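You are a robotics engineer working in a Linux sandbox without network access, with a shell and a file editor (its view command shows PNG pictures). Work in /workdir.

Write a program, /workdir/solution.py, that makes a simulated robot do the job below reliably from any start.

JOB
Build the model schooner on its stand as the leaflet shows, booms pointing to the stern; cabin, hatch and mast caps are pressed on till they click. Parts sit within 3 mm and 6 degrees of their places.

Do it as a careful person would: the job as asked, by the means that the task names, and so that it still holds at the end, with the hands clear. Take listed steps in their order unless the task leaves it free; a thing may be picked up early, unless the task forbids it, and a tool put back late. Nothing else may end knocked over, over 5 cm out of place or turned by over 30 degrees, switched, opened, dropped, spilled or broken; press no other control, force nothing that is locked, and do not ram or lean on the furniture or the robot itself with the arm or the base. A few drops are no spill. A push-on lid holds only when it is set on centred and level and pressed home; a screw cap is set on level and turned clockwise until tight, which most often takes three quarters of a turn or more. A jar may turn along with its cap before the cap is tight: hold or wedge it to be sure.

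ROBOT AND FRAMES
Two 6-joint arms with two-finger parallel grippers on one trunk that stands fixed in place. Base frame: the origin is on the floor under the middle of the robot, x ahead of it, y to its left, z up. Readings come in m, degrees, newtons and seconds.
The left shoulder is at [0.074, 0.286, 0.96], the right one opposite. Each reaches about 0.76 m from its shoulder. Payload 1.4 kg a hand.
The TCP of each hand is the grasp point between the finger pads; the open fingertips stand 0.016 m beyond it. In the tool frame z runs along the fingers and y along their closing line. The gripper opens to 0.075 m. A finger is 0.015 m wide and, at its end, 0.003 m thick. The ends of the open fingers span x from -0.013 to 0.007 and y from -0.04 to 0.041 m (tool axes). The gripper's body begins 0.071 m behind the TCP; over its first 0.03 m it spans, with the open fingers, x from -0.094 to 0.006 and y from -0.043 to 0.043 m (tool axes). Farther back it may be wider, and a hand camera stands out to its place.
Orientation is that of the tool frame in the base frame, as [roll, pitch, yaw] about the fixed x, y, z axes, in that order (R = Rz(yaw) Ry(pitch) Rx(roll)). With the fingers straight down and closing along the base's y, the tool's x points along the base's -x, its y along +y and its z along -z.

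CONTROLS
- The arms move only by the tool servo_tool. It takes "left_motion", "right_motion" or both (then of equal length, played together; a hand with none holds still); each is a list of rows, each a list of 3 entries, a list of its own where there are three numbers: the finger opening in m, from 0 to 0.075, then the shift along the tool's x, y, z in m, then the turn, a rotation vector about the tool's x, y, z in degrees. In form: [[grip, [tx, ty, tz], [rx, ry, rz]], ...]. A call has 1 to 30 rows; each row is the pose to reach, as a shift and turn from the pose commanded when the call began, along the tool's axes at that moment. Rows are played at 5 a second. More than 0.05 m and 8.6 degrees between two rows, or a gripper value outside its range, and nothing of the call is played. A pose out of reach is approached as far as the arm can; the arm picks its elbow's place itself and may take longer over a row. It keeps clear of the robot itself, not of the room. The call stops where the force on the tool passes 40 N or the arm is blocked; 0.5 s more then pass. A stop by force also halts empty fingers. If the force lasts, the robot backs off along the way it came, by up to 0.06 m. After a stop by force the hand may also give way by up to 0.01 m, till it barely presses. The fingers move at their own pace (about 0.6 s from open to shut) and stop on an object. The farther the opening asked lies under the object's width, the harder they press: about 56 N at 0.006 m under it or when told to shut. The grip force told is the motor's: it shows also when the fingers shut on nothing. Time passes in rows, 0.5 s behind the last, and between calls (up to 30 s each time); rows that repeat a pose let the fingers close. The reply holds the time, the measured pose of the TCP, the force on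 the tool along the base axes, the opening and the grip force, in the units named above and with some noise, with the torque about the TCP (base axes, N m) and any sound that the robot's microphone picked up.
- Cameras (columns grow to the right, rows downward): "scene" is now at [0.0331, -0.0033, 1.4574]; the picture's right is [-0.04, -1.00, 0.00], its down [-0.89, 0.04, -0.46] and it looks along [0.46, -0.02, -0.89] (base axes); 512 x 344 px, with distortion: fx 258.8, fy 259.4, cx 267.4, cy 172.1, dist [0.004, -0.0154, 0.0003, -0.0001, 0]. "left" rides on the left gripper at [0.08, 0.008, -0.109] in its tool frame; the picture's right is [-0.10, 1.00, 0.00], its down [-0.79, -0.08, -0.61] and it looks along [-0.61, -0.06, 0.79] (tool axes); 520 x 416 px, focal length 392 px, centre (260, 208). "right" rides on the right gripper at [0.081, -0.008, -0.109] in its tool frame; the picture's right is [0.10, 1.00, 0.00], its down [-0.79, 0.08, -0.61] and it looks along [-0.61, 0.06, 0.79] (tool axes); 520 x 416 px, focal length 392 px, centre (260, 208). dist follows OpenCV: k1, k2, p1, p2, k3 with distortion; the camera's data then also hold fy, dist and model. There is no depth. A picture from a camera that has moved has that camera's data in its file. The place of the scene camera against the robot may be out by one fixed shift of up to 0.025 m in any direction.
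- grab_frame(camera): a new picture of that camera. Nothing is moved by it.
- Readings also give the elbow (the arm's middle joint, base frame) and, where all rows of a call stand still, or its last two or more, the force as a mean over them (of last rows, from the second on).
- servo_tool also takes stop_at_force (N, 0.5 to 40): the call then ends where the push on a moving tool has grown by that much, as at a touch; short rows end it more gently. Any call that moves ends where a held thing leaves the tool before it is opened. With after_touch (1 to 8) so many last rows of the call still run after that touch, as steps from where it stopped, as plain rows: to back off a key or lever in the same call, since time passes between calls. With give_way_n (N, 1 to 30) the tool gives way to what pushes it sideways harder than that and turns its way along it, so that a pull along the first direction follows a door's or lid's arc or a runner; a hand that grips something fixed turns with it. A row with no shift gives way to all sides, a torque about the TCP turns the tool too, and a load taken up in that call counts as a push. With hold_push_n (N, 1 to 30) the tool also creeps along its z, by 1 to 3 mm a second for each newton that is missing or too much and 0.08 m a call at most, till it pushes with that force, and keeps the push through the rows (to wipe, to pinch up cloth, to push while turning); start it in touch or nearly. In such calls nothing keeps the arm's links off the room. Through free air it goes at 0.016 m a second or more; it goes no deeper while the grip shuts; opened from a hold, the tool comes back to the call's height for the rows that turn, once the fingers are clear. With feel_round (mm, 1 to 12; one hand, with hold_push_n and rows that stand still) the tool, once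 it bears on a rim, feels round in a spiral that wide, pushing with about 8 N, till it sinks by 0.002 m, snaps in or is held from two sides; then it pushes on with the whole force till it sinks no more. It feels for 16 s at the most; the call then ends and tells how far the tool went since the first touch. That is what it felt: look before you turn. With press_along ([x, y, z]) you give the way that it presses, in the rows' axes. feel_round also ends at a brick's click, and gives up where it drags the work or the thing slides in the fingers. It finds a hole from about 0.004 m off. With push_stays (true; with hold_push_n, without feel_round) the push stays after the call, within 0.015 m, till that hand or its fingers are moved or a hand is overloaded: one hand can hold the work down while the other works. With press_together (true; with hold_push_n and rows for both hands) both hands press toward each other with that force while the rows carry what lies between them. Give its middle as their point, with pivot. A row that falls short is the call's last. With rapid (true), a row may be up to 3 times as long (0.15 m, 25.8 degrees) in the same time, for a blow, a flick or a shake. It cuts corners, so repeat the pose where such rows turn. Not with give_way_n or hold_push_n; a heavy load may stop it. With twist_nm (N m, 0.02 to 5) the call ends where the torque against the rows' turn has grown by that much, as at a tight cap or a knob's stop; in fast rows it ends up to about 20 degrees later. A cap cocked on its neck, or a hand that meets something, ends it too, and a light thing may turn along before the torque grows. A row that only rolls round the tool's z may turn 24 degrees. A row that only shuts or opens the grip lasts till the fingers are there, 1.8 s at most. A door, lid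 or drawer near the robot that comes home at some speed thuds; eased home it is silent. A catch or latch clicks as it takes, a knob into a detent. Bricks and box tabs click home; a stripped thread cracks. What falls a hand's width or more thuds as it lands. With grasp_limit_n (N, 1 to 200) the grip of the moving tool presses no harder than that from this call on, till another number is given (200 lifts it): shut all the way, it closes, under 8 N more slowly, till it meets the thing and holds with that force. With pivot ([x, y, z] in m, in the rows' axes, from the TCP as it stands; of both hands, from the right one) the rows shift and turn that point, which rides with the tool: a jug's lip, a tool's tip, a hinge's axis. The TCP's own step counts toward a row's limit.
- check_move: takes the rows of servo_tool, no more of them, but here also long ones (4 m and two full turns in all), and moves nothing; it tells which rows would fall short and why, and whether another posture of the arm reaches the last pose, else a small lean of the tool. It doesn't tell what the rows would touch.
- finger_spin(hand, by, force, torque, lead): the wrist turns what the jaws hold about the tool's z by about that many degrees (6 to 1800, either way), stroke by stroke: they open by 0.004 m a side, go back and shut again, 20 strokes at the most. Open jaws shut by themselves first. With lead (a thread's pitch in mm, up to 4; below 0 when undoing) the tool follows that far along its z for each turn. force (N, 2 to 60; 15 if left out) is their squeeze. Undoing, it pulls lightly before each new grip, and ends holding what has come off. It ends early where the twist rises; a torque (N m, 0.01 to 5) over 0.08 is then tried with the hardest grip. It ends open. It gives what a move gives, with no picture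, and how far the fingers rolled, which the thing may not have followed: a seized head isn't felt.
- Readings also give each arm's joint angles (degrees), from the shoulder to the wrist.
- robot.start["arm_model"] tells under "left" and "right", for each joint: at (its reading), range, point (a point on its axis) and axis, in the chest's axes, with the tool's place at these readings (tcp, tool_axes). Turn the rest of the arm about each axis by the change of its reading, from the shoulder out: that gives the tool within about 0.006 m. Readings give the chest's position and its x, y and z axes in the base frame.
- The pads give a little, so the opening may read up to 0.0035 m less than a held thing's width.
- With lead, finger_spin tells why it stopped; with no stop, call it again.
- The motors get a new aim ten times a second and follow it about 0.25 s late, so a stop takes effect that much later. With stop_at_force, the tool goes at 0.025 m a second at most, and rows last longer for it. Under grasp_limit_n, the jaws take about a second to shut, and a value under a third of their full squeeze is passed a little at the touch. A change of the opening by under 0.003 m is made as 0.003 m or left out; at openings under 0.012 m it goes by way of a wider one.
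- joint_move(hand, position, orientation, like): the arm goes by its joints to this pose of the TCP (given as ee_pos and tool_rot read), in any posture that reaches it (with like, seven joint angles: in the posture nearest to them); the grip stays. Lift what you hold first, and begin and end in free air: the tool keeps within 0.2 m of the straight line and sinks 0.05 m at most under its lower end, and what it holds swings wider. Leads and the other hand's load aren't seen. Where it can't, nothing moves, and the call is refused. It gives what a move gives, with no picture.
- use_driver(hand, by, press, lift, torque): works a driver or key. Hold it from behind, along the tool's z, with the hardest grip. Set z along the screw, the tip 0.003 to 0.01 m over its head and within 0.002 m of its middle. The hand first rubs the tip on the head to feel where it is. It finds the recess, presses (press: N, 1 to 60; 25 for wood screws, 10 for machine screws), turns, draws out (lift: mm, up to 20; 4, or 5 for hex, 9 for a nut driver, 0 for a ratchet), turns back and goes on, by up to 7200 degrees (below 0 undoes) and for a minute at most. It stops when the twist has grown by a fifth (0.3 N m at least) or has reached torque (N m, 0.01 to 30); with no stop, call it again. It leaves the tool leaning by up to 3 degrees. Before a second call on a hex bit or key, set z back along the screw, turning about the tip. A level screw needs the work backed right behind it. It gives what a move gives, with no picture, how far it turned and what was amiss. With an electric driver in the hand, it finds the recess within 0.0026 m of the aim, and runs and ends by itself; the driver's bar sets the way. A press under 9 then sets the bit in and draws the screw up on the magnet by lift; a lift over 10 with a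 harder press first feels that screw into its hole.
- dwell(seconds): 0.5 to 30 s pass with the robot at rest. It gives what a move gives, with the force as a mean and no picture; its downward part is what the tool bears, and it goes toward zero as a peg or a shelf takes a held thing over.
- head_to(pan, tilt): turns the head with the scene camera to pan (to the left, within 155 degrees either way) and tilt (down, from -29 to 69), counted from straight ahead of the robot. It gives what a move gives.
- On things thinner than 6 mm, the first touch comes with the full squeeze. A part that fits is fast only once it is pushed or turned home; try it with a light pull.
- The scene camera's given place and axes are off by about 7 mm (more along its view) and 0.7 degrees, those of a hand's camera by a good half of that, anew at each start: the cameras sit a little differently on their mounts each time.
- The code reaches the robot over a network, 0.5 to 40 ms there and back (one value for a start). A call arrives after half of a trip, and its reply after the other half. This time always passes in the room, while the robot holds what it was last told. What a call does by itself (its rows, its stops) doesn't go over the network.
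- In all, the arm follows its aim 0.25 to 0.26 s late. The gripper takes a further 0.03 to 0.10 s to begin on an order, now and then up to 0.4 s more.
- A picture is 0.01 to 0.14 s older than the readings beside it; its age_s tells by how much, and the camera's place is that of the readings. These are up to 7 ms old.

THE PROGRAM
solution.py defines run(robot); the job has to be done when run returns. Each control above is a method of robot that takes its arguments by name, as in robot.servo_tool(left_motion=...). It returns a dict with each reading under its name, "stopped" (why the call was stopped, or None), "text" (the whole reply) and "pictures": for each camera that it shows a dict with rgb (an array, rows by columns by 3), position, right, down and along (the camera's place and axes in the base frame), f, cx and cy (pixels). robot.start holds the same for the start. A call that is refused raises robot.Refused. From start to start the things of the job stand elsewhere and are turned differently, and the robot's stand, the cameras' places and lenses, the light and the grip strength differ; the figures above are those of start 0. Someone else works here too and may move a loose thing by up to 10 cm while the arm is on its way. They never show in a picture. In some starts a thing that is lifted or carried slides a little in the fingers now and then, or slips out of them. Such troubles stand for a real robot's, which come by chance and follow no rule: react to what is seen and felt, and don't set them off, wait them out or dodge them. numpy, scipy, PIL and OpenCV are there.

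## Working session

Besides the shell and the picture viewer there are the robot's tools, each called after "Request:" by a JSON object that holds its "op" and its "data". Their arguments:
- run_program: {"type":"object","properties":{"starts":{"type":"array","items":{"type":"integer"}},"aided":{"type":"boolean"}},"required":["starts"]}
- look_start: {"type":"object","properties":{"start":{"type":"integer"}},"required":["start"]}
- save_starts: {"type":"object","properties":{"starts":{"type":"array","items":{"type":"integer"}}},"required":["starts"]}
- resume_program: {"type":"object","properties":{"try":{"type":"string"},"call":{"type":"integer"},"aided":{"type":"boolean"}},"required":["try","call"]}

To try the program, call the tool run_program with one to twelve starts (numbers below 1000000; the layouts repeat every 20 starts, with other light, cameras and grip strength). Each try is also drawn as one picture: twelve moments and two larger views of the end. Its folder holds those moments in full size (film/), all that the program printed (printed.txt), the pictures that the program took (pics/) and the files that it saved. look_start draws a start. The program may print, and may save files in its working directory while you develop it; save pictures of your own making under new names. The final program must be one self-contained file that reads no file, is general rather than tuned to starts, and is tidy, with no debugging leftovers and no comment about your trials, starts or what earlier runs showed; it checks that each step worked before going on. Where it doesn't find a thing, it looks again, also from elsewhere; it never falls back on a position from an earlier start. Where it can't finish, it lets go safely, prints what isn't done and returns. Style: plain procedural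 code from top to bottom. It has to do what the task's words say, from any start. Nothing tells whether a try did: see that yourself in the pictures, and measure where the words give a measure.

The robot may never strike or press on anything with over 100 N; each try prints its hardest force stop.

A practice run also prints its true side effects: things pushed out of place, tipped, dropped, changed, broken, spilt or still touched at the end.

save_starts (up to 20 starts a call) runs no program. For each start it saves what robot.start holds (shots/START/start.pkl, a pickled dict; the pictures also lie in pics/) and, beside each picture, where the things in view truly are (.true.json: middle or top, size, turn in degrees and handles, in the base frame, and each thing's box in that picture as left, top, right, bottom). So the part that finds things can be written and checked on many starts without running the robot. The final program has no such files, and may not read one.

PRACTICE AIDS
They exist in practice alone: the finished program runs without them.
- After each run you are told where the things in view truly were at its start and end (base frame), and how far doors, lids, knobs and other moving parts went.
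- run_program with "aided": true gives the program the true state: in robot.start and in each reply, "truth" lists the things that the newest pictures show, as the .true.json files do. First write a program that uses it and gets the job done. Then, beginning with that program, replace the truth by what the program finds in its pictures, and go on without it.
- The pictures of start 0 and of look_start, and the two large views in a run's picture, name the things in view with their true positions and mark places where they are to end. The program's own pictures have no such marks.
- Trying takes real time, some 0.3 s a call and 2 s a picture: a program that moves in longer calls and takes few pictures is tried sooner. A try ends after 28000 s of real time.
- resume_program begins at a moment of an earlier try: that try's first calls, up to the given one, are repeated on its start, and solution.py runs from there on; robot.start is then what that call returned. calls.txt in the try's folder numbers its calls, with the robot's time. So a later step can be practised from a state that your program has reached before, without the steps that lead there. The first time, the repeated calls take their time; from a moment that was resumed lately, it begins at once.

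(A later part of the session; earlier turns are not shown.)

```bash
cd /workdir; cat src/h_plan.py
```

```text
# ---------------------------------------------------------------- planning grips and the stations on a part's way

def plank_grips(name):
    """Planks are gripped across their top edges, best near the middle."""
    (_, (stern, length, beam), thickness, _, _) = PLANKS[name]
    return [(Y, beam * width, (stern + along * length, 0, thickness - 0.5), (span * length, 0, 0), cost)
            for along, span, width, cost in ((0.46, 0.13, 1, 0), (0.22, 0.06, 0.97, 1.5), (0.68, 0.05, 0.96, 1.5), (0.08, 0.06, 0.85, 3))]


def sleeve_grips():
    return [(turn(Z * angle * DEG) @ Y, 13.7, (0, 0, 42), (0, 0, 34), abs(angle) / 40) for angle in (0, -25, 25, -45, 45)]


# closing axis, width, middle and half sizes of the gripped patch, cost;
# for some also the range of the fingers' slant, and whether only the pads' slanting heels touch
GRIPS = {name: plank_grips(name) for name in PLANKS} | {
    "stand": [(turn(Z * angle * DEG) @ Y, 5.5, (0, 0, 65), (0, 0, 38), abs(angle) / 100) for angle in range(-75, 91, 15)],
    "cabin": [(Y, 33.5, (0, 0, 10), (10, 0, 7.8), 0), (X, 37.8, (0, 0, 10), (0, 10, 7.8), 0.1), (Z, 17.8, (0, 0, 8.9), (15, 14, 0), 0.3)],
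    "hatch": [(Y, 31.3, (0, 0, 7), (9, 0, 5.8), 0), (X, 27.5, (0, 0, 7), (0, 9, 5.8), 0), (Z, 12.8, (0, 0, 6.4), (12, 13, 0), 0.3)],
    "bowsprit": [(Y, 10.1, (0, 0, 5), (12, 0, 5), 0), (Y, 9.5, (34, 0, 5), (18, 0, 5), 1), (Z, 9.9, (31, 0, 5), (24, 3, 0), 0.5),
                 (X, 68, (22, 0, 5), (0, 3, 5), 1.5)]
    + [(X * flip, 68, (22, 1.6 * side, 5), (0, 1, 4), 2, sorted((-42 * side * flip, -66 * side * flip))) for side in (1, -1) for flip in (1, -1)],
    "cask": [(Y, 13.7, (0, 0, 8.5), (0, 0, 5), 0), (Z, 25.7, (0, 0, 3.85), (1.2, 1.2, 0), 4)],
    "helm": [(Y, 10.8, (0, 0, 8), (5.4, 0, 8), 0), (X, 14, (-1.6, 0, 9), (0, 5, 7), 0.6),
             (Y, 20, (-7.4, 0, 12), (1, 0, 0), 3), (Z, 25, (0, 0, 3.5), (1.6, 1.6, 0), 3)],
    "mast": [(Y, 7.5, (0, 0, 85), (0, 0, 40), 0)],
    "jib": [(Y, 10.8, (0, 0, 13), (5.4, 0, 12), 0), (X, 10.8, (0, 0, 12), (0, 5.4, 11), 0.2), (Y, 2.2, (-8, 0, 52), (20, 0, 18), 0.5)]
    + [(X * side, 10.8, (0, 4.2 * side, 18), (0, 1.2, 6), 1, (-56, -45), True) for side in (1, -1)],
    "small gaff": sleeve_grips(), "large gaff": sleeve_grips(),
    "cap": [(Y, 14.6, (0, 0, 6), (0, 0, 5.5), 0)],
}
GRIP_SETS = {}
FINGER_CORNERS = np.unique(FINGERS[1].corners, axis=0)
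ROOMY, SLACK, HOVER, TRANSFER = 0.005, 0.008, 0.015, 3.0


def spins_of(name):
    """The turns about its own axis that leave a part looking the same."""
    count = 24 if name in ROUND else 2 if name in ("cabin", "hatch") else 1
    return np.array([frame(axes=turn(Z * 2 * np.pi * k / count)) for k in range(count)])


def off_the_ground(name, tools, width, margins):
    """The shifts that keep these grips' fingertips over the ground when the part lies with that side up."""
    ups = np.array([rest[2] for rest in rests_of(name)])
    ups = ups[(tools[:, :3, 2] @ ups.T).argmin(1)]
    tips = box((-5, 7), (-width / 2 - 7, width / 2 + 7), (16,)) * MM @ tools[:, :3, :3].transpose(0, 2, 1) + tools[:, None, :3, 3]
    lacking = (SHAPES[name].corners @ ups.T).min(0) + margins - (tips * ups[:, None]).sum(2).min(1)
    return ups * np.maximum(0, lacking)[:, None]


def grip_family(name, count, axis, width, middle, halves, slants=(), by_heel=False):
    """Tool poses that pinch this patch and keep clear of the rest of the part, with a cost for doing either barely, and where they touch."""
    shape, random = SHAPES[name], np.random.default_rng(2)
    patch = box(*(np.linspace(m - h, m + h, min(int(1.4 * h), 30) + 1) for m, h in zip(middle, halves))) * MM
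    along = Rotation.from_rotvec(np.outer(random.uniform(*slants or (0, 360), count) * DEG, axis)).apply(X if axis[2] else -Z)
    across = np.outer(random.choice((1,) if slants else (-1, 1), count), axis)
    poses = np.tile(np.eye(4), (count, 1, 1))
    poses[:, :3, :3] = np.stack([np.cross(across, along), across, along], -1)
    depths = 0.5 + 13 * random.random(count) ** 1.5
    on_pad = np.column_stack([random.uniform(*(-4 - depths, -4) if by_heel else (-5, 6), count), 0 * depths, 16 - depths]) * MM
    poses[:, :3, 3] = random.choice(patch, count) - (poses[:, :3, :3] @ on_pad[..., None])[..., 0]
    poses[::2, :3, 3] += off_the_ground(name, poses, width, random.uniform(2, 3.5, count) * MM)[::2]
    x, _, z = np.moveaxis((patch - poses[:, None, :3, 3]) @ poses[:, :3, :3], -1, 0) / MM
    touch = np.clip([(16 - z) / 4, (z + 11) / 4, (7 - x) / 2, (x + 5 + 0.3 * (16 - z)) / 2], 0, 1).prod(0) + 1e-9
    points = (np.vstack([shape.cloud[::2], shape.corners[::3]]) - poses[:, None, :3, 3]) @ poses[:, :3, :3]
    free = np.array([clearance(PALM, each).min() > MM for each in points])
    points[..., 1] = abs(points[..., 1]) - (width + 3) * MM / 2
    rooms = np.array([clearance(FINGERS[1], each[each[:, 1] > -MM] * (1, 0, 1) + Y * 2 * MM).min(initial=0.004) for each in points])
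    shares = touch.sum(1) / np.percentile(touch.sum(1), 80)
    keep, costs = free & (rooms > 1.5 * MM) & (shares > 0.15), 3 * np.maximum(0, 1 - shares) ** 2 + 5 * (1 - rooms / 0.004) ** 2
    return poses[keep], costs[keep], (touch @ patch / touch.sum(1, keepdims=True))[keep]


def grips_of(name):
    """Many poses of the tool on a part, each with its width, the lines that the pads align, and a cost."""
    if name not in GRIP_SETS:
        shape, rows = SHAPES[name], []
        for axis, width, middle, halves, cost, *slants in GRIPS[name]:
            count = int((2000 if name in ROUND else 4000 if slants else 7000) / len(GRIPS[name]) ** 0.5)
            for pose, more, contact in zip(*grip_family(name, count, axis, width, middle, halves, *slants)):
                off_centre = norm(np.cross(contact - shape.centre * (name in PLANKS, 0, 1), axis))
                rows.append((pose, width * MM, np.array(halves) > 0, cost + more + off_centre / 0.08))
        GRIP_SETS[name] = Record(**dict(zip(("poses", "widths", "lines", "costs"), map(np.array, zip(*rows)))))
    return GRIP_SETS[name]


def station(local, parent=None, depth=0.0, cost=0.0, final=False, rest=None):
    """A place for a part: on a flat top, or that deep in or on something. One that is set down leaning comes to rest at another station."""
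    return Record(local=local, parent=parent, depth=depth, cost=cost, final=final, rest=rest)


def strain(arm, tools):
    """A cost for coming near the joints' limits."""
    spare = leeway(arm, joints_for(arm.parent.local, tools))
    return np.where(spare.min(-1) > DEG, (np.maximum(0, 1 - spare / (20 * DEG)) ** 2).sum(-1), np.inf)


def yielding(arm, tools):
    """How far the wrist's joints, all together, give way to each newton that the fingertips press down with."""
    q = joints_for(arm.parent.local, tools)
    tips, pitch = tools[..., :3, 3] + tools[..., :3, 2] * 0.012, q[..., 1:4].sum(-1)
    root = (tools @ inverse(FLANGE))[..., :3, 3]
    ahead = np.stack([np.cos(q[..., 0]), np.sin(q[..., 0]), 0 * pitch], -1)
    out, aside = ((tips - root) * ahead).sum(-1), np.cross(ahead, tips - root)[..., 2]
    return np.hypot(out + WRIST * np.cos(pitch), aside) / STIFFNESS[3]


def rough_costs(arm, tools, widths, depth, obstacles, least):
    """The cost of each tool pose from the arm's reach and from how near the hand's corners come to things."""
    costs = np.maximum(strain(arm, tools), strain(arm, tools + np.outer(np.eye(4)[2] * (depth + HOVER if depth else 0.004), np.eye(4)[3])))
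    index = np.flatnonzero(np.isfinite(costs))
    finger = FINGER_CORNERS + Y * (widths[index, None, None] + SLACK) / 2
    body = np.tile(np.vstack([PALM.corners, CAMERA_STALK[arm.name].corners]), (len(index), 1, 1))
    points = np.hstack([finger, finger * (1, -1, 1), body]) @ tools[index, :3, :3].transpose(0, 2, 1) + tools[index, None, :3, 3]
    room = points[..., 2] - TABLE
    for (shape, pose), low, high in zip(obstacles.bodies, obstacles.low, obstacles.high):
        if len(index) and (np.maximum(low - tools[0, :3, 3], tools[0, :3, 3] - high) < 0.2).all():
            near = ((points > low - ROOMY) & (points < high + ROOMY)).all(2) & (room.min(1, keepdims=True) > least)
            room[near] = np.minimum(room[near], clearance(shape, carry(inverse(pose), points[near])))
    tips, rest = room[:, :2 * len(FINGER_CORNERS)].min(1), room[:, 2 * len(FINGER_CORNERS):].min(1)
    costs[index] += np.where((tips > 1.6 * least) & (rest > 3 * least), 0.3 * (1 + tools[index, 2, 2]) + 2.5 * np.maximum(0, 1 - tips / 0.005) ** 2
                             + np.maximum(0, 1 - rest / 0.02) ** 2, np.inf)
    return costs


def room_at(arm, tool, opening, obstacles, enough=ROOMY):
    q = reach(arm, tool)
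    return -1 if q is None else gap(arm_bodies(arm, q, opening), obstacles, enough, floor=0)


def examine(arm, shape, pose, tool, width, depth, obstacles, least=MM, slack=SLACK):
    """Whether a grip is free at a station: the least room that it has, and the way out for the empty hand."""
    itself, opening = boxed([([(shape, pose)], 0)]), min(OPEN, width + slack)
    room = room_at(arm, tool, opening, obstacles) if slack == SLACK or room_at(arm, tool, opening, itself) > least else -1
    for height in np.arange(depth + HOVER, 0, -0.03) if depth else ():
        room = room if room < least else min(room, room_at(arm, shifted(tool, Z * height), width, obstacles))
    for way in (-tool[:3, 2], unit(Z - tool[:3, 2]), Z) if room >= least else ():
        rooms = [room]
        for length in np.arange(0.012, 0.13, 0.012):
            out = shifted(tool, way * length)
            own = room_at(arm, out, opening, itself, 0.012)
            rooms.append(room_at(arm, out, opening, obstacles) if own > least else -1)
            if rooms[-1] < least:
                break
            if length > 0.03 and own >= 0.012:
                return Record(room=min(rooms), out=way * length)
    return None


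def cheapest_route(costs, stations, legs):
    """The cheapest chain of up to that many transfers from the first station to a final one."""
    values, tables = np.array([0 if each.final else np.inf for each in stations]), []
    rests = [stations.index(each if each.final else each.rest or each) for each in stations]
    for _ in range(legs):
        arrivals = costs + (values[rests] + [each.cost for each in stations]).astype(costs.dtype)[:, None]
        arrivals[0] = np.inf
        totals = costs + (arrivals.min(0) + TRANSFER)
        tables.append((totals, arrivals))
        values = np.where([each.final for each in stations], 0, totals.min(1))
    route, here = [], 0
    for totals, arrivals in tables[::-1]:
        if np.isfinite(values[0]) and not stations[here].final:
            route.append((here, totals[here].argmin(), arrivals[:, totals[here].argmin()].argmin()))
            here = rests[route[-1][2]]
    return values[0], route


def plan_route(thing, stations, legs, worst=np.inf):
    """The first transfer of the best route over these stations, or None. Grips are checked only as they are chosen."""
    grips, spins, arms = grips_of(thing.name), spins_of(thing.name), list(world.arms.values())
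    held = thing.parent in arms
    if held:
        own = dict(poses=inverse(thing.local), widths=thing.width, lines=grips.lines[0], costs=0)
        grips = Record(**{key: np.concatenate([[value], getattr(grips, key)[:None if legs > 1 else 0]]) for key, value in own.items()})
    count, checked = len(grips.poses), {}
    needed = np.where(held & (np.arange(count) == 0), 0, MM)
    obstacles = [obstacles_for(arm, [thing], PARKED) for arm in arms]
    poses = np.array([pose_of(each) @ spins for each in stations])
    costs = np.array([[np.hstack([rough_costs(arm, pose @ grips.poses, grips.widths, each.depth, around, MM * (not held)) + grips.costs / 2
                                  for arm, around in zip(arms, obstacles)]) for pose in spun] for spun, each in zip(poses, stations)])
    for cost, spun, each in zip(costs, poses, stations):
        if each.depth and thing.name in CLICKING:
            cost += [np.hstack([100 * yielding(arm, pose @ grips.poses) for arm in arms]) for pose in spun]
    if held:
        costs[0] = np.inf
        costs[0, 0, arms.index(thing.parent) * count] = 0
        checked[0, 0, arms.index(thing.parent) * count] = None
    least = np.float32(costs.min(1))
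    for _ in range(1500):
        value, route = cheapest_route(least, stations, legs)
        if not value < worst:
            return None
        keys = [(n, costs[n, :, column].argmin(), column) for start, column, end in route for n in (start, end)]
        if all(key in checked for key in keys):
            hand, index = divmod(keys[0][2], count)
            to = Record(**vars(stations[route[0][2]]))
            to.local = to.local @ spins[keys[1][1]]
            return Record(arm=arms[hand], grip=grips.poses[index], width=grips.widths[index], lines=grips.lines[index], value=value,
                          spin=spins[keys[0][1]], to=to, out=checked[keys[1]].out,
                          way=[each for _, _, end in route for each in (stations[end], stations[end].rest) if each])
        for n, spin, column in set(keys) - set(checked):
            hand, index = divmod(column, count)
            pose, grip = poses[n, spin], grips.poses[index]
            found = checked[n, spin, column] = examine(arms[hand], thing.shape, pose, pose @ grip, grips.widths[index],
                                                       stations[n].depth, obstacles[hand], needed[index])
            costs[n, spin, column] += 0.6 * (1 - found.room / ROOMY) ** 2 if found else np.inf
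            if not found:
                alike = abs((grips.poses - grip)[:, :3] * (1, 1, 1, 25)).max((1, 2)) < 0.17
                costs[n, spin, hand * count + np.flatnonzero(alike)] += 0.15
            least[n] = costs[n].min(0)
    return None


HULL = make_shape([(np.vstack([box((-134, 100), (-42, 42), (0, 100)), box((168,), (-3, 3), (0, 100))]), "black")], step=6)


def is_loose(thing):
    return thing.name not in ("tray", "leaflet", "stand") and thing not in world.fitted.values()


def apart(one, two, enough):
    """The distance between two (shape, pose) pairs, up to what is enough."""
    return gap([one], boxed([([two], 0)]), enough, floor=0)


def yard_of(name):
    return SHAPES["stand"] if name in ("keel", "red plank") else HULL


def in_the_yard(name, pose, site, share=1.0):
    """Whether a thing lying there is in the way of the ship, or too near it to be picked up."""
    margin = share * (0.014 if name in PLANKS else 0.04)
    return apart((SHAPES[name], pose), (yard_of(name), site), margin) < margin


def room_map(bodies):
    """For each cell of the map, how far it is outside of the ground that these bodies cover, or less than nothing."""
    covered = np.zeros(MAP.size[::-1], np.uint8)
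    for shape, pose in bodies:
        paint(covered, MAP, carry(pose, shape.corners), 1)
    return (cv2.distanceTransform(1 - covered, cv2.DIST_L2, 5) - cv2.distanceTransform(covered, cv2.DIST_L2, 5)) * MAP.pitch


def free_ground(thing):
    """For each cell of the map, the room that a thing has there, and the height of the ground."""
    tray, big = named("tray")[0], thing.name in BIG
    others = [other for other in world.things if other not in (thing, tray)]
    pits = [(SHAPES["cap"], pose_of(tray) @ frame((x * MM, y * MM, 0))) for x, y, *_ in TRAY_HOLES + TRAY_PINS]
    off_tray, on_table = room_map(placed([tray])), -(MAP.places[..., :2] @ world.table[:, :2].T + world.table[:, 2]).max(2)
    rooms = [room_map(placed(others)), room_map(world.fixtures.values()) - 0.02, np.where(on_table > 0, 1, 0),
             np.where(off_tray > 0, off_tray, np.where(off_tray < -0.008, room_map(pits) + 0.016 * (not big), 0))]
    if thing.name != "stand":
        rooms.append(room_map([(yard_of(thing.name), world.site)]) - 0.015 * (not big))
    return np.min(rooms, 0), np.where(off_tray > 0, TABLE, TRAY_TOP)


def free_stations(thing, count, rests=()):
    """Places on the table and on the tray, clear of other things, where the part can be put down."""
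    (rooms, ground), reserved, found = free_ground(thing), boxed([(world.reserved + [PLATFORM], 0)]), []
    rests = rests or [rest for rest in rests_of(thing.name) if thing.name != "cask" or rest[2, 2] < 0.9]
    for rest in rests:
        x, y, yaw = world.random.uniform((0.2, -0.6, 0), (0.58, 0.6, 2 * np.pi), (30000 if thing.name in BIG else 1500, 3)).T
        poses = np.tile(np.eye(4), (len(x), 1, 1))
        poses[:, :3, :3], poses[:, 0, 3], poses[:, 1, 3] = Rotation.from_rotvec(np.outer(yaw, Z)).as_matrix(), x, y
        lying = resting(thing.name, rest, np.zeros(3))
        outline = carry(lying, thing.shape.cloud)
        outline = outline[np.unique((outline[:, :2] / (0.2 * thing.shape.radius)).round(), axis=0, return_index=True)[1].tolist()
                          + ConvexHull(outline[:, :2]).vertices.tolist()]
        u, v = np.moveaxis(project(MAP, outline @ poses[:, :3, :3].transpose(0, 2, 1) + poses[:, None, :3, 3] + Z * TABLE)
                           .astype(int).clip(0, MAP.size - 1), -1, 0)
        room = rooms[v, u].min(1)
        free = np.flatnonzero(room > (0.008 if thing.name == "stand" else 0.016 if thing.name in PLANKS else 0.025))
        places = (station(shifted(poses[k] @ lying, Z * ground[v[k, 0], u[k, 0]]), cost=2 * max(0, 1 - room[k] / 0.05)) for k in free)
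        found += itertools.islice((place for place in places if gap([(thing.shape, place.local)], reserved, floor=0) > 0.015),
                                  math.ceil(count / len(rests)))
    return found + pile_stations(thing)


def leaning_stations(thing, places):
    """At these places, a part that lies on a broad face can also be set down leaning a little."""
    found = []
    for place in places if thing.name in ("cabin", "hatch", "helm", "bowsprit") else ():
        ground = carry(place.local, thing.shape.centre) * (1, 1, 0) + Z * carry(place.local, thing.shape.corners)[:, 2].min()
        level = [axis for axis in place.local[:3, :3].T if abs(axis[2]) < 0.1]
        for side in (1, -1) if len(level) == 2 else ():
            axes = turn(level[world.random.integers(2)] * side * 20 * DEG) @ place.local[:3, :3]
            found.append(station(resting(thing.name, axes, ground), cost=place.cost + 1.5, rest=place))
    return found


def pile_stations(thing):
    """A plank can also wait on one that is needed later."""
    later = [*PLANKS][[*PLANKS].index(thing.name) + 1:] if thing.name in PLANKS else []
    places = [station(pose_of(other) @ resting(thing.name, turn(Z * yaw), other.shape.centre * (1, 1, 2)), cost=3)
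              for other in world.things if other.name in later and pose_of(other)[2, 2] > 0.999 for yaw in (0, np.pi)]
    return [place for place in places if has_room(thing, place) and not in_the_yard(thing.name, place.local, world.site)]


def turns_of(name):
    """The turns, in degrees, with which a part can sit in or on a socket."""
    return (0, 90, 180, 270) if name in ("helm", "bowsprit", "jib") else (0, -50, 50) if "gaff" in name else (0,)


def tray_stations(name):
    """The holes or pins of the tray that take this part, with each way that it can be turned there."""
    places = TRAY_PINS if "gaff" in name else [hole[:2] for hole in TRAY_HOLES if hole[2] == BORES.get(name)]
    depth = 27 * MM if "gaff" in name else -SHAPES[name].corners[:, 2].min()
    return [station(frame((x * MM, y * MM, 0), turn(Z * (angle - 90) * DEG)), tray, depth, 1.5)
            for tray in named("tray") for angle in turns_of(name) for x, y in places]


def seat_stations(seat):
    """The seat, and for a part that can sit there turned wrongly, those ways as stations on its way."""
    name, base, place, depth, _ = SEATS[seat]
    base = world.fitted.get(base) or named("stand")[0]
    return [station(frame(np.array(place) * MM, turn(Z * angle * DEG)), base, depth * MM, 1.5 * (angle != 0), angle == 0)
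            for angle in turns_of(name)]


def has_room(thing, place):
    others = [other for other in world.things if other not in (thing, place.parent)]
    bodies = [(thing.shape, shifted(pose_of(place), Z * height)) for height in (0.005, place.depth + HOVER)]
    return gap(bodies, boxed([(placed(others) + world.reserved + [PLATFORM], 0)]), 0.004) >= 0.004


def remoteness(place):
    """How far a place is outside of the range in which an arm works best."""
    return max(0, abs(min(norm((place - arm.parent.local[:3, 3])[:2]) for arm in world.arms.values()) - 0.35) - 0.12)


def spare_stations(thing, count):
    """Final stations where a thing can wait; the more it is tipped over there, the more they cost."""
    places = free_stations(thing, count) + [place for place in tray_stations(thing.name) if has_room(thing, place)]
    return [station(place.local, place.parent, place.depth, place.cost + 2 * (1 - place.local[2, 2]), True)
            for place in places if norm(pose_of(place)[:3, 3] - pose_of(thing)[:3, 3]) > 0.012]


def route_to(thing, stations):
    """The first transfer toward a final one of these stations: straight there if that is easy, else by way of others."""
    start = [station(pose_of(thing), depth=thing.socket.depth if thing.socket else 0)]
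    direct = plan_route(thing, start + [each for each in stations if each.final], 1)
    if direct and direct.value < 2.2 * TRANSFER:
        return direct
    stations = [each for each in stations + tray_stations(thing.name) if each.final or has_room(thing, each)]
    for count, legs in ((24, 3), (56, 4)):
        places = free_stations(thing, count)
        roundabout = plan_route(thing, start + stations + places + leaning_stations(thing, places[::1 if legs > 3 else 3]), legs,
                                direct.value - 1 if direct else np.inf)
        if roundabout or direct:
            return roundabout or direct
    return None


def snatches_of(thing, pose):
    """Grips from any side on a small part that lies in this pose; the pads then turn it as they will."""
    _, width, middle, *_ = GRIPS[thing.name][0]
    cloud, middle = carry(pose, thing.shape.cloud[::2]), carry(pose, np.array(middle) * MM)
    tools = fingertips_on(middle, 62, 35, 80000)[0]
    ground = max(cloud[:, 2].min(), TRAY_TOP if middle[2] > TRAY_TOP else TABLE)
    tools[:, :3, 3] = middle - tools[:, :3, :3] @ (MM, 0, 12 * MM)
    around, raised = boxed([([PLATFORM, *placed(named("tray"))], 0)]), frame(Z * 0.009) @ tools
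    tools = tools[np.min([rough_costs(arm, raised, np.zeros(len(tools)), 0, around, 0) for arm in world.arms.values()], 0) < np.inf][:2000]
    points = (cloud - tools[:, None, :3, 3]) @ tools[:, :3, :3]
    spans = np.array([each[:, 1] * (clearance(FINGERS[1], each * (1, 0, 1) + Y * 2 * MM) < 3 * MM) for each in points])
    widths = np.ptp(spans, axis=1)
    tools[:, :3, 3] += tools[:, :3, 1] * (spans.max(1) - widths / 2)[:, None]
    tips = 2.3 * MM + abs(tools[:, 2, 1]) * (widths + SLACK + 0.005) / 2
    tools[:, 2, 3] = ground + tips - (tools[:, 2, :3] @ box((-5, 7), (0,), (16,)).T * MM).min(1)
    shallow = (tips + abs(tools[:, 2, 1]) * width * MM / 2) / ((cloud[:, 2].max() - ground) * (0.55 if thing.name in ROUND else 0.82))
    keep = (shallow < 1) & (widths < OPEN - SLACK)
    return inverse(pose) @ tools[keep], widths[keep], np.zeros((keep.sum(), 3), bool), (5 + 5 * shallow ** 2 + 100 * widths)[keep]


def easiest_grip(thing, pose, others):
    """The least bothersome grip on a thing in this pose, with those of the others that have to go for it and the room that the arm needs."""
    depth, options = thing.socket.depth if thing.socket else 0, [Record(cost=np.inf, gone=[], bodies=[])]
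    sets = [vars(grips_of(thing.name)).values()] * len(spins_of(thing.name))
    sets += [snatches_of(thing, pose)] if thing.shape.radius < 0.04 and not depth else []
    spins = np.repeat([*spins_of(thing.name), np.eye(4)][:len(sets)], [len(poses) for poses, *_ in sets], 0)
    grips, widths, lines, own_costs = map(np.concatenate, zip(*sets))
    tools = pose @ spins @ grips
    for arm in world.arms.values():
        fixed = obstacles_for(arm, [thing, *others], PARKED)
        costs = rough_costs(arm, tools, widths, depth, fixed, MM) + own_costs / 2
        order = np.argsort(costs + 4 * world.random.random(len(costs)))[:min(300, np.isfinite(costs).sum())]
        examined = ((k, examine(arm, thing.shape, pose, tools[k], widths[k], depth, fixed)) for k in order)
        for k, found in itertools.islice(((k, found) for k, found in examined if found), 40):
            postures = [joints_for(arm.parent.local, shifted(tools[k], step)) for step in (0, found.out, Z * (depth + HOVER))]
            bodies = [body for q in postures for body in arm_bodies(arm, q, widths[k] + SLACK)]
            gone = in_the_path(bodies, others)
            options.append(Record(cost=costs[k] + bother_of(gone), gone=gone, bodies=bodies, arm=arm, spin=spins[k], out=found.out,
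                                  grip=grips[k], width=widths[k], lines=lines[k]))
    return min(options, key=lambda option: option.cost)


def in_the_path(bodies, things):
    return [thing for thing in things if gap(bodies, boxed([(placed([thing]), 0)]), 0.006, floor=0) < 0.006]


def bother_of(things):
    return sum(5 if thing.name == "mast" else 3 if thing.socket else 2 for thing in things)


def fingertips_behind(thing, way):
    """Many poses of the tool whose shut fingertips stand just behind a small part, and a cost for each."""
    cloud = carry(pose_of(thing), thing.shape.cloud)
    tools, slants = fingertips_on(np.array([*cloud.mean(0)[:2], cloud[:, 2].min() + 0.006]), 62, 45, 6000)
    fingers = np.vstack([finger.cloud for finger in FINGERS.values()]) @ tools[:, :3, :3].transpose(0, 2, 1) + tools[:, None, :3, 3]
    ahead = np.where(fingers[..., 2] < cloud[:, 2].max() + 0.006, fingers @ way, -np.inf).max(1) - (cloud @ way).min()
    tools[:, :3, 3] -= np.outer(ahead + 0.004, way)
    return tools, slants + 100 * ahead


def fingertips_atop(thing, way):
    """Many poses of the tool whose shut fingertips rest on a plank, and a cost for each; lengthwise it can be drawn by its end."""
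    pose, options = pose_of(thing), []
    tops, along = carry(pose, thing.shape.skin[thing.shape.skin[:, 3:6] @ pose[2, :3] > 0.7, :3]), pose[:3, 0] @ way
    for share in (0, 0.35, 0.7) if abs(along) > 0.8 else (0,):
        spot = middle_of(thing) + pose[:3, 0] * np.sign(along) * share * thing.shape.radius
        tools, slants = fingertips_on(tops[(np.linalg.norm((tops - spot)[:, :2], axis=1) - 3 * tops[:, 2]).argmin()], 62, 25)
        options.append((tools, slants + share))
    return map(np.concatenate, zip(*options))


def plan_drag(thing, shift, without):
    """An arm and a pose of its shut fingers from which they can slide a thing that far, or None."""
    tools, costs = (fingertips_atop if thing.name in PLANKS else fingertips_behind)(thing, unit(shift))
    options = []
    for arm in world.arms.values():
        strains = np.maximum(strain(arm, frame(Z * 0.01) @ tools), strain(arm, frame(shift - Z * 0.003) @ tools))
        options += zip(costs + strains + rough_costs(arm, frame(Z * 0.002) @ tools, 0 * costs, 0, obstacles_for(arm, [thing, *without], PARKED), 0) / 10,
                       itertools.repeat(arm), tools)
    return first_clear(options, (0, shift / 2, shift), [thing, *without])


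def plan_press(thing):
    """An arm and a pose of its shut fingers from which they can press straight down on the thing, or None."""
    tools, slants = fingertips_on(carry(pose_of(thing), Z * thing.shape.corners[:, 2].max()), 60, 10)
    options = [option for arm in world.arms.values()
               for option in zip(strain(arm, tools) + 30 * yielding(arm, tools) + slants, itertools.repeat(arm), tools)]
    return first_clear(options, [Z * 0.003], [thing])


def fingertips_on(point, tilt, roll, count=3000):
    """Many poses of the tool, slanted by up to these angles, whose shut fingertips rest on the point; and a cost for their slants."""
    angles = world.random.uniform(-1, 1, (count, 3)) * (roll * DEG, tilt * DEG, np.pi)
    tools = np.tile(np.eye(4), (len(angles), 1, 1))
    tools[:, :3, :3] = Rotation.from_euler("xyz", angles).as_matrix() @ DOWN
    tips = tools[:, :3, :3] @ box((-5, 7), (-2.7, 2.7), (16,)).T * MM
    lowness = np.exp(-tips[:, 2:] / MM)
    tools[:, :3, 3] = point - (tips * lowness).sum(2) / lowness.sum(2)
    return tools, angles ** 2 @ (4, 1, 0)


def first_clear(options, steps, without):
    """The cheapest of these arms and tool poses whose hand has room at each step from there and on its way in."""
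    obstacles = {arm: obstacles_for(arm, without, PARKED) for arm in world.arms.values()}
    backs = {arm: np.vstack([PALM.corners, CAMERA_STALK[arm.name].corners]) for arm in obstacles}
    options = [(cost, arm, tool) for cost, arm, tool in options if cost < np.inf and carry(tool, backs[arm])[:, 2].min() > TABLE + 0.008]
    for _, arm, tool in sorted(options, key=lambda option: option[0])[:400]:
        if all(room_at(arm, shifted(tool, step), 0, obstacles[arm]) >= 0.004 for step in (*steps, Z * 0.01, way_off(tool))):
            return arm, tool
    return None


def way_off(tool):
    return Z * 0.012 - tool[:3, 2] * 0.025
```

```bash
cd /workdir; cat src/i_work.py
```

```text
# ---------------------------------------------------------------- picking up and putting down

def shove_of(thing):
    """The slip of a thing that has been pushed over the table; in a socket it can only be raised or turned."""
    if thing.socket:
        return thing, spread((0.2, 0.2, 6), (1, 1, 0.3) if thing.name in PLANKS else (1.5, 1.5, 22 if "gaff" in thing.name else 10))
    return thing, spread((6, 6, 0.1), (0.1, 0.1, 3 if thing.name in BIG else 10)), frame(middle_of(thing))


def slide_of(thing):
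    """The slip of a held thing between the pads."""
    return thing, spread((4, 0.4, 4), (1, 6, 1)), pose_of(thing.parent) @ frame(Z * 0.008)


def widest_opening(arm, thing, tool, width):
    """The widest opening with which the hand is about as free as with the least one, and its way out; or None."""
    obstacles, options = obstacles_for(arm, [thing], PARKED), []
    for slack in (SLACK, 0.014, 0.024):
        found = examine(arm, thing.shape, pose_of(thing), tool, width, 0, obstacles, -0.5 * MM, slack)
        if found and room_at(arm, tool, min(OPEN, width + slack), boxed([(placed([thing]), 0)])) > 0:
            options.append((min(found.room, 0.003) + 0.03 * slack, slack, (min(OPEN, width + slack), found.out)))
    return max(options)[2] if options else None


def shun(thing, grip):
    """Makes grips like this one less welcome from now on."""
    grips = grips_of(thing.name)
    grips.costs += 1.0 * (abs((grips.poses - grip)[:, :3] * (1, 1, 1, 25)).max((1, 2)) < 0.3)


def hover_over(thing, plan):
    """Brings the open fingers before a thing and makes sure that it is there. Returns their way out."""
    arm, seen = plan.arm, thing.confirmed
    for stage in range(3):
        tool = pose_of(thing) @ plan.spin @ plan.grip
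        room = widest_opening(arm, thing, tool, plan.width)
        if not room:
            raise Trouble("no room for the fingers at the " + thing.name)
        arm.opening, out = room
        if stage == 2:
            break
        if stage == 0 or norm(step_between(pose_of(arm), shifted(tool, out))[:3]) > 0.012:
            travel(arm, joints_or_trouble(arm, shifted(tool, out)))
        if stage == 1:
            run_in(arm, shifted(tool, out - unit(out) * 0.01), unit(out) * 0.01)
        view = look(arm, shove_of(thing))
        say("hover", thing, view)  #D
        seen = shows(view, thing) or (seen and not lacks(view, thing))
    thing.confirmed, thing.misses = False, 2 * (not seen)
    if not seen:
        raise Trouble("the %s isn't where it was" % thing.name)
    return out


def note_grip(arm, thing, plan):
    """The part rides on the hand now, centred between the pads and turned as they press it."""
    tool, thing.local = pose_of(arm), thing.local @ plan.spin
    attach(thing, arm)
    if not plan.lines.any():
        loosen(thing, spread((2, 2, 0.5), (3, 3, 15)), frame(middle_of(thing)))
    loosen(thing, spread((0.4, 3, 0.4), (3, 1.5, 3)), tool @ frame(Z * 0.008))
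    pose, across = pose_of(thing), tool[:3, 1]
    contact = carry(pose @ plan.grip, Z * 0.008)
    rows = [(*across, *np.cross(contact - pose[:3, 3], across), (tool[:3, 3] - contact) @ across)] / np.array(0.2 * MM)
    lines = [(0, 0, 0, *np.cross(line, across), -line @ across) for line in pose[:3, :3].T[plan.lines]]
    rows = np.vstack([rows, np.reshape(lines, (-1, 7)) / ((2 if thing.name in PLANKS else 0.8) * DEG)])
    learn(thing, arm, rows[:, :6].T @ rows[:, :6], rows[:, :6].T @ rows[:, 6])
    thing.width, thing.pinched, thing.out = plan.width, arm.width, plan.out


def grasp(thing, plan):
    """Shuts the fingers on a thing and checks that they hold it. Returns the way that they came in."""
    arm = plan.arm
    park(other_arm(arm))
    out = hover_over(thing, plan)
    tool = pose_of(thing) @ plan.spin @ plan.grip
    for attempt in range(3):
        glide(arm, shifted(tool, unit(out) * 0.009), 0.006)
        q = glide(arm, tool, 0.003)
        log("  grip miss", step_between(pose_of(arm), tool)[:3] * 1000)  #D
        if norm(step_between(pose_of(arm), tool)[:3]) < 1.3 * MM:
            break
        note_trim(arm, q)
    opening = arm.opening
    set_opening(arm, 0)
    log("  width", round(arm.width * 1000, 1), "of", round(plan.width * 1000, 1), "moved", step_between(tool, pose_of(arm))[:3] * 1000)  #D
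    leeway_in_width = 3 * MM + plan.width * (0.15 if thing.name in PLANKS else 0 if plan.lines.any() else 0.7)
    if abs(arm.width + 1.5 * MM - plan.width) > leeway_in_width or arm.width < 0.2 * plan.width - MM:
        set_opening(arm, opening)
        glide(arm, shifted(tool, out))
        thing.misses = 2
        raise Trouble("the fingers missed the " + thing.name)
    note_grip(arm, thing, plan)
    return out


def lift(thing, out=Z * HOVER):
    """Takes a held thing straight up, out of its socket or off its ground; at the end of the arm's reach by the way that the hand came."""
    arm, socket = thing.parent, thing.socket
    rise = Z * (HOVER + (socket.depth - max(0, height_over(thing, socket)) if socket else 0))
    goal = shifted(pose_of(arm), rise if socket or reach(arm, shifted(pose_of(arm), rise)) is not None else 0.7 * out)
    for force in (0, 2, 5, 10):
        glide(arm, goal, 0.004, Z * force)
        if pose_of(arm)[2, 3] > goal[2, 3] - 0.007:
            thing.socket = None
            return
    let_go(thing, socket)
    raise Trouble("the %s doesn't come free" % thing.name)


def pick_up(thing, plan):
    """Grips and lifts a thing. After failures in a row, it is looked at anew, and then given more room."""
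    try:
        lift(thing, grasp(thing, plan))
    except Trouble as trouble:
        shun(thing, plan.grip)
        world.failures += 1
        if thing in world.things and not load_of(plan.arm):
            if world.failures % 3 == 0:
                raise NoRoute(trouble) from trouble
            if world.failures % 3 == 2 and thing.name not in BIG and not thing.socket:
                forget(thing)
        raise
    world.failures, thing.clicked = 0, False


def has_slipped(thing):
    return thing.parent.width < min(thing.pinched - 2 * MM, 0.75 * thing.pinched) or thing.misses >= 4


def check_hold(thing):
    if has_slipped(thing):
        raise Trouble("the %s has slipped out of the fingers" % thing.name)


def settle(thing, place):
    """The part is taken to be down in its socket, with no more than the play that it has there."""
    yaw = heading((inverse(pose_of(place)) @ pose_of(thing))[:3, 0]) * (thing.name not in (*PLANKS, *ROUND))
    lean = 1.2 if thing.name in ("mast", "jib") else 0.2 if thing.name in PLANKS else 0.7
    swing = 0.01 if thing.name in ROUND else 0.25 if thing.name in PLANKS else 2
    reset(thing, place.parent, place.local @ frame(axes=turn(Z * yaw)), spread(0.25, (lean, lean, swing)))
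    thing.socket = place


def let_go(thing, socket):
    """Takes the strain off the arm, opens the fingers and draws them away."""
    arm = thing.parent
    arm.trim = np.zeros(6)
    play(arm, [arm.q] * 2)
    tool, thing.socket = pose_of(arm), socket
    attach(thing, socket and socket.parent)
    opening, out = widest_opening(arm, thing, tool, thing.width) or (min(OPEN, thing.width + SLACK), thing.out)
    set_opening(arm, opening)
    if socket:
        settle(thing, socket)
    else:
        loosen(thing, spread(1.0, 2))
    glide(arm, shifted(tool, out), 0.006)
    arm.opening = min(OPEN, opening + 0.012)


def tool_for(thing, place, height):
    """The tool's pose with the held part that high over a station."""
    pose = pose_of(place)
    return shifted(pose, (pose[:3, 2] if place.depth else Z) * height) @ inverse(thing.local)


def bring_over(thing, place, height):
    """Carries a held part to that height over a station and sees how it sits in the fingers."""
    arm = thing.parent
    park(other_arm(arm))
    travel(arm, joints_or_trouble(arm, tool_for(thing, place, height)))
    view = look(arm, *ship_slips(), slide_of(thing))
    say("over", thing, view, place.parent or thing)  #D
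    check_hold(thing)
    if room_at(arm, tool_for(thing, place, 0), thing.width, obstacles_for(arm)) < -1.5 * MM:
        raise Trouble("the %s doesn't go there as it is held" % thing.name)


def put_down(thing, place):
    arm = thing.parent
    bring_over(thing, place, HOVER)
    run_in(arm, tool_for(thing, place, 0.007), Z * 0.008)
    for below in (1.5, 4):
        glide(arm, tool_for(thing, place, -below * MM), 0.002)
        if step_between(pose_of(place), pose_of(thing))[2] < 0.5 * MM:
            break
    log("  put", step_between(pose_of(place), pose_of(thing)) * (1000, 1000, 1000, 57, 57, 57))  #D
    let_go(thing, None)
    reset(thing, None, shifted(pose_of(place.rest or place), step_between(pose_of(place), pose_of(thing))[:3] * (1, 1, 0)), spread((2, 2, 0.3), (0.5, 0.5, 3)))
    view = look(arm, shove_of(thing))
    say("put down", thing, view)  #D
    thing.misses = 0 if shows(view, thing) else 2


# ---------------------------------------------------------------- fitting

def entry_points(thing):
    """Where a part first meets its seat, in its own frame."""
    return np.array([(0, 0, thing.shape.corners[:, 2].min())] + [(STERN_PIN * MM, 0, 0)] * (thing.name in PLANKS))


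def offsets_from(thing, place):
    return carry(inverse(pose_of(place)) @ pose_of(thing), entry_points(thing)) - entry_points(thing)


def height_over(thing, place):
    return offsets_from(thing, place)[:, 2].max()


def beside(thing, place):
    """How far a part's entry is from its station's line."""
    return np.linalg.norm(offsets_from(thing, place)[:, :2], axis=1).max()


def slide(thing, place, height, pace, force=0.0):
    """Moves a held part along its station's line to that height, pushing down with that force."""
    arm, start = thing.parent, height_over(thing, place)
    heights = np.linspace(start, height, math.ceil(abs(height - start) / pace) + 1)[1:]
    play(arm, [joints_for(arm.parent.local, tool_for(thing, place, each)) for each in (*heights, height)], -Z * force)


def ship_slips():
    """How the ship may have changed: the stand may have been pushed, a mast may lean over and a gaff may swing round."""
    return ([shove_of(stand) for stand in named("stand")]
            + [(mast, spread(0.05, (3, 3, 0.05)), pose_of(mast) @ MAST_PIVOT) for mast in world.fitted.values() if mast.name == "mast"]
            + [(gaff, spread(0.05, (0.5, 0.5, 8))) for gaff in world.fitted.values() if "gaff" in gaff.name])


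def is_on_a_mast(place):
    return place.parent in named("mast")


def watch(thing, place, eyes):
    """Sees where a held part and its seat are; either may have moved, which the first eye that sees it tells best."""
    views = []
    for eye in eyes:
        views.append(look(eye, *ship_slips(), *[slide_of(thing)] * (not any(shows(view, thing) for view in views))))
    for view in views: say(view.camera.parent.name, thing, view, place.parent)  #D
    log("  seen", offsets_from(thing, place).ravel() * 1000 - [0, 0, place.depth * 1000] * len(entry_points(thing)))  #D
    check_hold(thing)
    if named("stand")[0].misses >= 3:
        raise Trouble("the stand isn't where it was")


def sight_in(thing, place, earlier):
    """Sees afresh, with the other hand from two new sides, how a held part stands over its station. Returns the arms that see them."""
    arm, eyes = thing.parent, []
    tools = tool_for(thing, place, 0), shifted(tool_for(thing, place, 0), thing.out), tool_for(thing, place, place.depth + HOVER)
    avoid = [body for tool in tools for body in arm_bodies(arm, joints_for(arm.parent.local, tool))]
    target = carry(pose_of(thing), entry_points(thing).mean(0) - Z * 0.002)
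    loosen(thing, spread(0.7, 0.7))
    loosen(place.parent, spread(0.02, (0.7, 0.7, 0.02)) if is_on_a_mast(place) else spread((0.1, 0.1, 0.01), (0.01, 0.01, 0.1)))
    for _ in range(2):
        watcher = go_to_see([thing, place.parent], target, 0.2, earlier[-1:], avoid, [other_arm(arm)])
        if watcher:
            eyes = [watcher]
            watch(thing, place, eyes)
            earlier.append(pose_of(watcher.camera)[:3, 3])
    return eyes + [arm]


def line_up(thing, place, eyes):
    """Holds a part just over its station, as well in line as the arm can."""
    arm = thing.parent
    for _ in range(3):
        for _ in range(2):
            run_in(arm, tool_for(thing, place, place.depth + 0.006), Z * 0.009)
            log("  run in", round(beside(thing, place) * 1000, 1), round((height_over(thing, place) - place.depth) * 1000, 1))  #D
            if beside(thing, place) < 0.6 * MM:
                break
        before = tool_for(thing, place, place.depth)
        if eyes:
            watch(thing, place, eyes)
        if norm(step_between(before, tool_for(thing, place, place.depth))[:3]) < 0.8 * MM and beside(thing, place) < 1.0 * MM:
            break


def note_entry(thing, place):
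    """A part that has gone in is on its station's line."""
    pose, axes = pose_of(thing), pose_of(place)[:3, :2].T
    rows = np.array([(*axis, *np.cross(pose[:3, :3] @ point, axis), -off) for point, offsets in zip(entry_points(thing), offsets_from(thing, place))
                     for axis, off in zip(axes, offsets)]) / ((2 if is_on_a_mast(place) else 0.5) * MM)
    loosen(thing, spread((0.7, 0.7, 0.1), 0.3))
    learn(thing, place.parent, rows[:, :6].T @ rows[:, :6], rows[:, :6].T @ rows[:, 6])


def enter(thing, place):
    """Pecks at the hole or pin with a held part, where it is seen and round that place, till it goes in. Returns the arms that see it."""
    earlier, eyes = [pose_of(thing.parent.camera)[:3, 3]], []
    for attempt in range(12):
        radius, angle = 0.6 * MM * attempt ** 0.5 * (attempt % 4 > 0), 2.4 * attempt
        trial = Record(**vars(place))
        trial.local = place.local @ frame(turn(Z * angle) @ X * radius, turn(Z * radius * world.random.normal() * 6 * (thing.name in PLANKS)))
        if attempt % 4 == 0 or is_on_a_mast(place):
            run_in(thing.parent, tool_for(thing, place, place.depth + 0.008), Z * 0.009)
            eyes = sight_in(thing, place, earlier)
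        line_up(thing, trial, eyes if attempt % 4 == 0 else [])
        thing.socket = place
        for force in (0, 2.5):
            slide(thing, trial, place.depth - 0.009, 0.0015, force)
            log("  peck", attempt, force, offsets_from(thing, place).ravel() * 1000 - [0, 0, place.depth * 1000] * len(entry_points(thing)))  #D
            if height_over(thing, place) < place.depth - 0.005:
                break
        watch(thing, place, eyes)
        if thing.clicked or (height_over(thing, place) < place.depth - 0.0045 and beside(thing, place) < 0.005):
            note_entry(thing, place)
            return eyes
        lift(thing)
    raise Trouble("the %s doesn't go in" % thing.name)


def push_home(thing, place):
    """Slides a held part that has entered down to its seat, with more force where it sticks."""
    stuck = 0
    while stuck < 3:
        height = height_over(thing, place)
        slide(thing, place, max(height - 0.025, -2 * MM), 0.004 if height > 0.03 else 0.002, 1.0 + 3 * stuck)
        log("  down", stuck, offsets_from(thing, place).ravel() * 1000)  #D
        if height_over(thing, place) < (0.3 + stuck) * MM:
            break
        stuck = stuck + 1 if height_over(thing, place) > height - 0.004 else 0
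    if height_over(thing, place) > 0.014:
        raise Trouble("the %s sticks on its way down" % thing.name)


def press(arm, thing):
    """Presses the fingertips down where they are, harder and harder, till the part clicks."""
    q, arm.trim, last = arm.q, np.zeros(6), 0
    for force in (7, 11, 15, 19, 23, 27, 31):
        if not thing.clicked:
            play(arm, [q] * 4, -np.outer(np.linspace(last, force, 4), Z))
            log("  press", force, step_between(tool_at(arm, q), pose_of(arm))[:3] * 1000, world.robot.log[-1]["reply"][arm.name + "_force"])  #D
            last = force
    play(arm, [arm.q] * 4, -np.outer(np.linspace(0.7 * last, 0, 4), Z))


def rake_mast(thing, place, angle):
    """If a held part is on a mast, leans that toward the stern by this angle and to neither side."""
    if is_on_a_mast(place):
        mast, height = place.parent, height_over(thing, place)
        raked = mast.socket.local @ MAST_PIVOT @ frame(axes=turn(-Y * angle)) @ inverse(MAST_PIVOT)
        reset(mast, mast.parent, raked, spread(0.25, (1, 1, 0.01)))
        glide(thing.parent, tool_for(thing, place, max(height, 0)), 0.002)


def seat_and_let_go(thing, place):
    """Pushes a held part home, till it clicks if it has to. A mast has play in its hole and is left leaning as its sail pulls it."""
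    rake_mast(thing, place, 0)
    push_home(thing, place)
    if thing.name in CLICKING and not thing.clicked and height_over(thing, place) < 0.006:
        press(thing.parent, thing)
    rake_mast(thing, place, 3 * DEG)
    let_go(thing, place)


def error_of(thing, place):
    """How far a part is from its station: the distance of its middle, and its turn."""
    middle = frame(thing.shape.centre)
    error = step_between(pose_of(as_turned(thing, place)) @ middle, pose_of(thing) @ middle)
    return norm(error[:3]), norm(error[3:5] if thing.name in ROUND else error[3:])


def as_turned(thing, place):
    """Of the station's turns that are all the same to a part, the one nearest to how the part is turned."""
    spin = min(spins_of(thing.name), key=lambda spin: norm(step_between(pose_of(place) @ spin, pose_of(thing))[3:]))
    return Record(**vars(place) | dict(local=place.local @ spin))


def is_in_line(thing, place):
    """Whether a part is in or on its station already, so that pushing and turning it will do."""
    return (thing.socket is not None and beside(thing, place) < 0.005 and height_over(thing, place) < place.depth - 0.003
            and error_of(thing, place)[1] < (70 if "gaff" in thing.name else 25) * DEG)


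def transfer(thing, stations):
    """Moves a part to a final one of these stations, if need be by way of others. Returns the arms that saw it arrive."""
    for _ in range(5):
        held = thing.parent in world.arms.values()
        plan = route_to(thing, stations)
        if not plan:
            raise NoRoute("there is no way to move the " + thing.name)
        log(thing.name, plan.arm.name, "legs", sum(not each.rest for each in plan.way), "lean" * bool(plan.to.rest), "value", round(plan.value, 1), "width", round(plan.width * 1000, 1), "tilt", round(np.degrees(np.arccos(-(pose_of(thing) @ plan.spin @ plan.grip)[2, 2]))), "to", pose_of(plan.to)[:3, 3] * 1000)  #D
        stations, final = stations + [each for each in plan.way if each not in stations], plan.to.final
        if not held:
            pick_up(thing, plan)
            view = look(plan.arm, slide_of(thing))
            say("lifted", thing, view)  #D
            check_hold(thing)
            plan = plan_route(thing, [station(pose_of(thing)), Record(**vars(plan.to) | dict(final=True))], 1)
            if not plan:
                continue
        thing.out, eyes = plan.out, [plan.arm]
        if plan.to.depth:
            bring_over(thing, plan.to, plan.to.depth + HOVER)
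            eyes = enter(thing, plan.to)
            seat_and_let_go(thing, plan.to)
        else:
            put_down(thing, plan.to)
        if final:
            return eyes
        if thing.misses >= 2:
            break
    raise Trouble("the %s hasn't got to its place" % thing.name)


def adjust(thing, place):
    """Takes hold of a part that is in line with its seat and pushes and turns it home."""
    plan = plan_route(thing, [station(pose_of(thing)), station(place.local, place.parent, final=True)], 1)
    if not plan:
        raise Trouble("the %s can't be gripped where it sits" % thing.name)
    log("adjust", thing.name, plan.arm.name, np.array(error_of(thing, place)) * (1000, 57))  #D
    grasp(thing, plan)
    place = as_turned(thing, place)
    glide(plan.arm, tool_for(thing, place, max(0, height_over(thing, place)) + MM), 0.003)
    seat_and_let_go(thing, place)
    return [plan.arm]


def touch(thing, plan, action):
    """Sets the shut fingertips on a thing, lets them act there and takes them away."""
    if not plan:
        raise Trouble("the fingertips can't get at the " + thing.name)
    arm, grip = plan[0], inverse(pose_of(thing)) @ plan[1]
    park(other_arm(arm))
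    arm.opening = 0.03
    travel(arm, joints_or_trouble(arm, shifted(plan[1], way_off(plan[1]))))
    view = look(arm, *(ship_slips() if thing.socket else [shove_of(thing)]))
    say("touch", thing, view)  #D
    if lacks(view, thing) and not thing.socket:
        thing.misses = 2
        raise Trouble("the %s isn't where it was" % thing.name)
    set_opening(arm, 0)
    for _ in range(2):
        run_in(arm, shifted(pose_of(thing) @ grip, Z * 0.005), Z * 0.006)
    glide(arm, shifted(pose_of(thing) @ grip, -Z * 0.003), 0.002)
    log("  touched", step_between(pose_of(thing) @ grip, pose_of(arm))[:3] * 1000)  #D
    try:
        action(arm)
    finally:
        glide(arm, shifted(pose_of(arm), way_off(pose_of(arm))), 0.006)
        arm.opening = 0.03
    return [arm]


def press_on(thing):
    return touch(thing, plan_press(thing), lambda arm: press(arm, thing))


def drag(thing, shift, plan):
    """Slides a thing over the table: a plank with the fingertips lightly pressed on it, anything else from behind."""
    def pull(arm):
        start, force = pose_of(arm), 3 * (thing.name in PLANKS)
        glide(arm, start, push=-Z * force)
        glide(arm, shifted(start, shift), 0.004, (unit(shift) / 2 - Z) * force)
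        log("  dragged", step_between(start, pose_of(arm))[:3] * 1000, shift * 1000)  #D
        thing.local = shifted(thing.local, step_between(start, pose_of(arm))[:3] * (1, 1, 0))
        loosen(*shove_of(thing))

    touch(thing, plan, pull)
    thing.misses = 2
```

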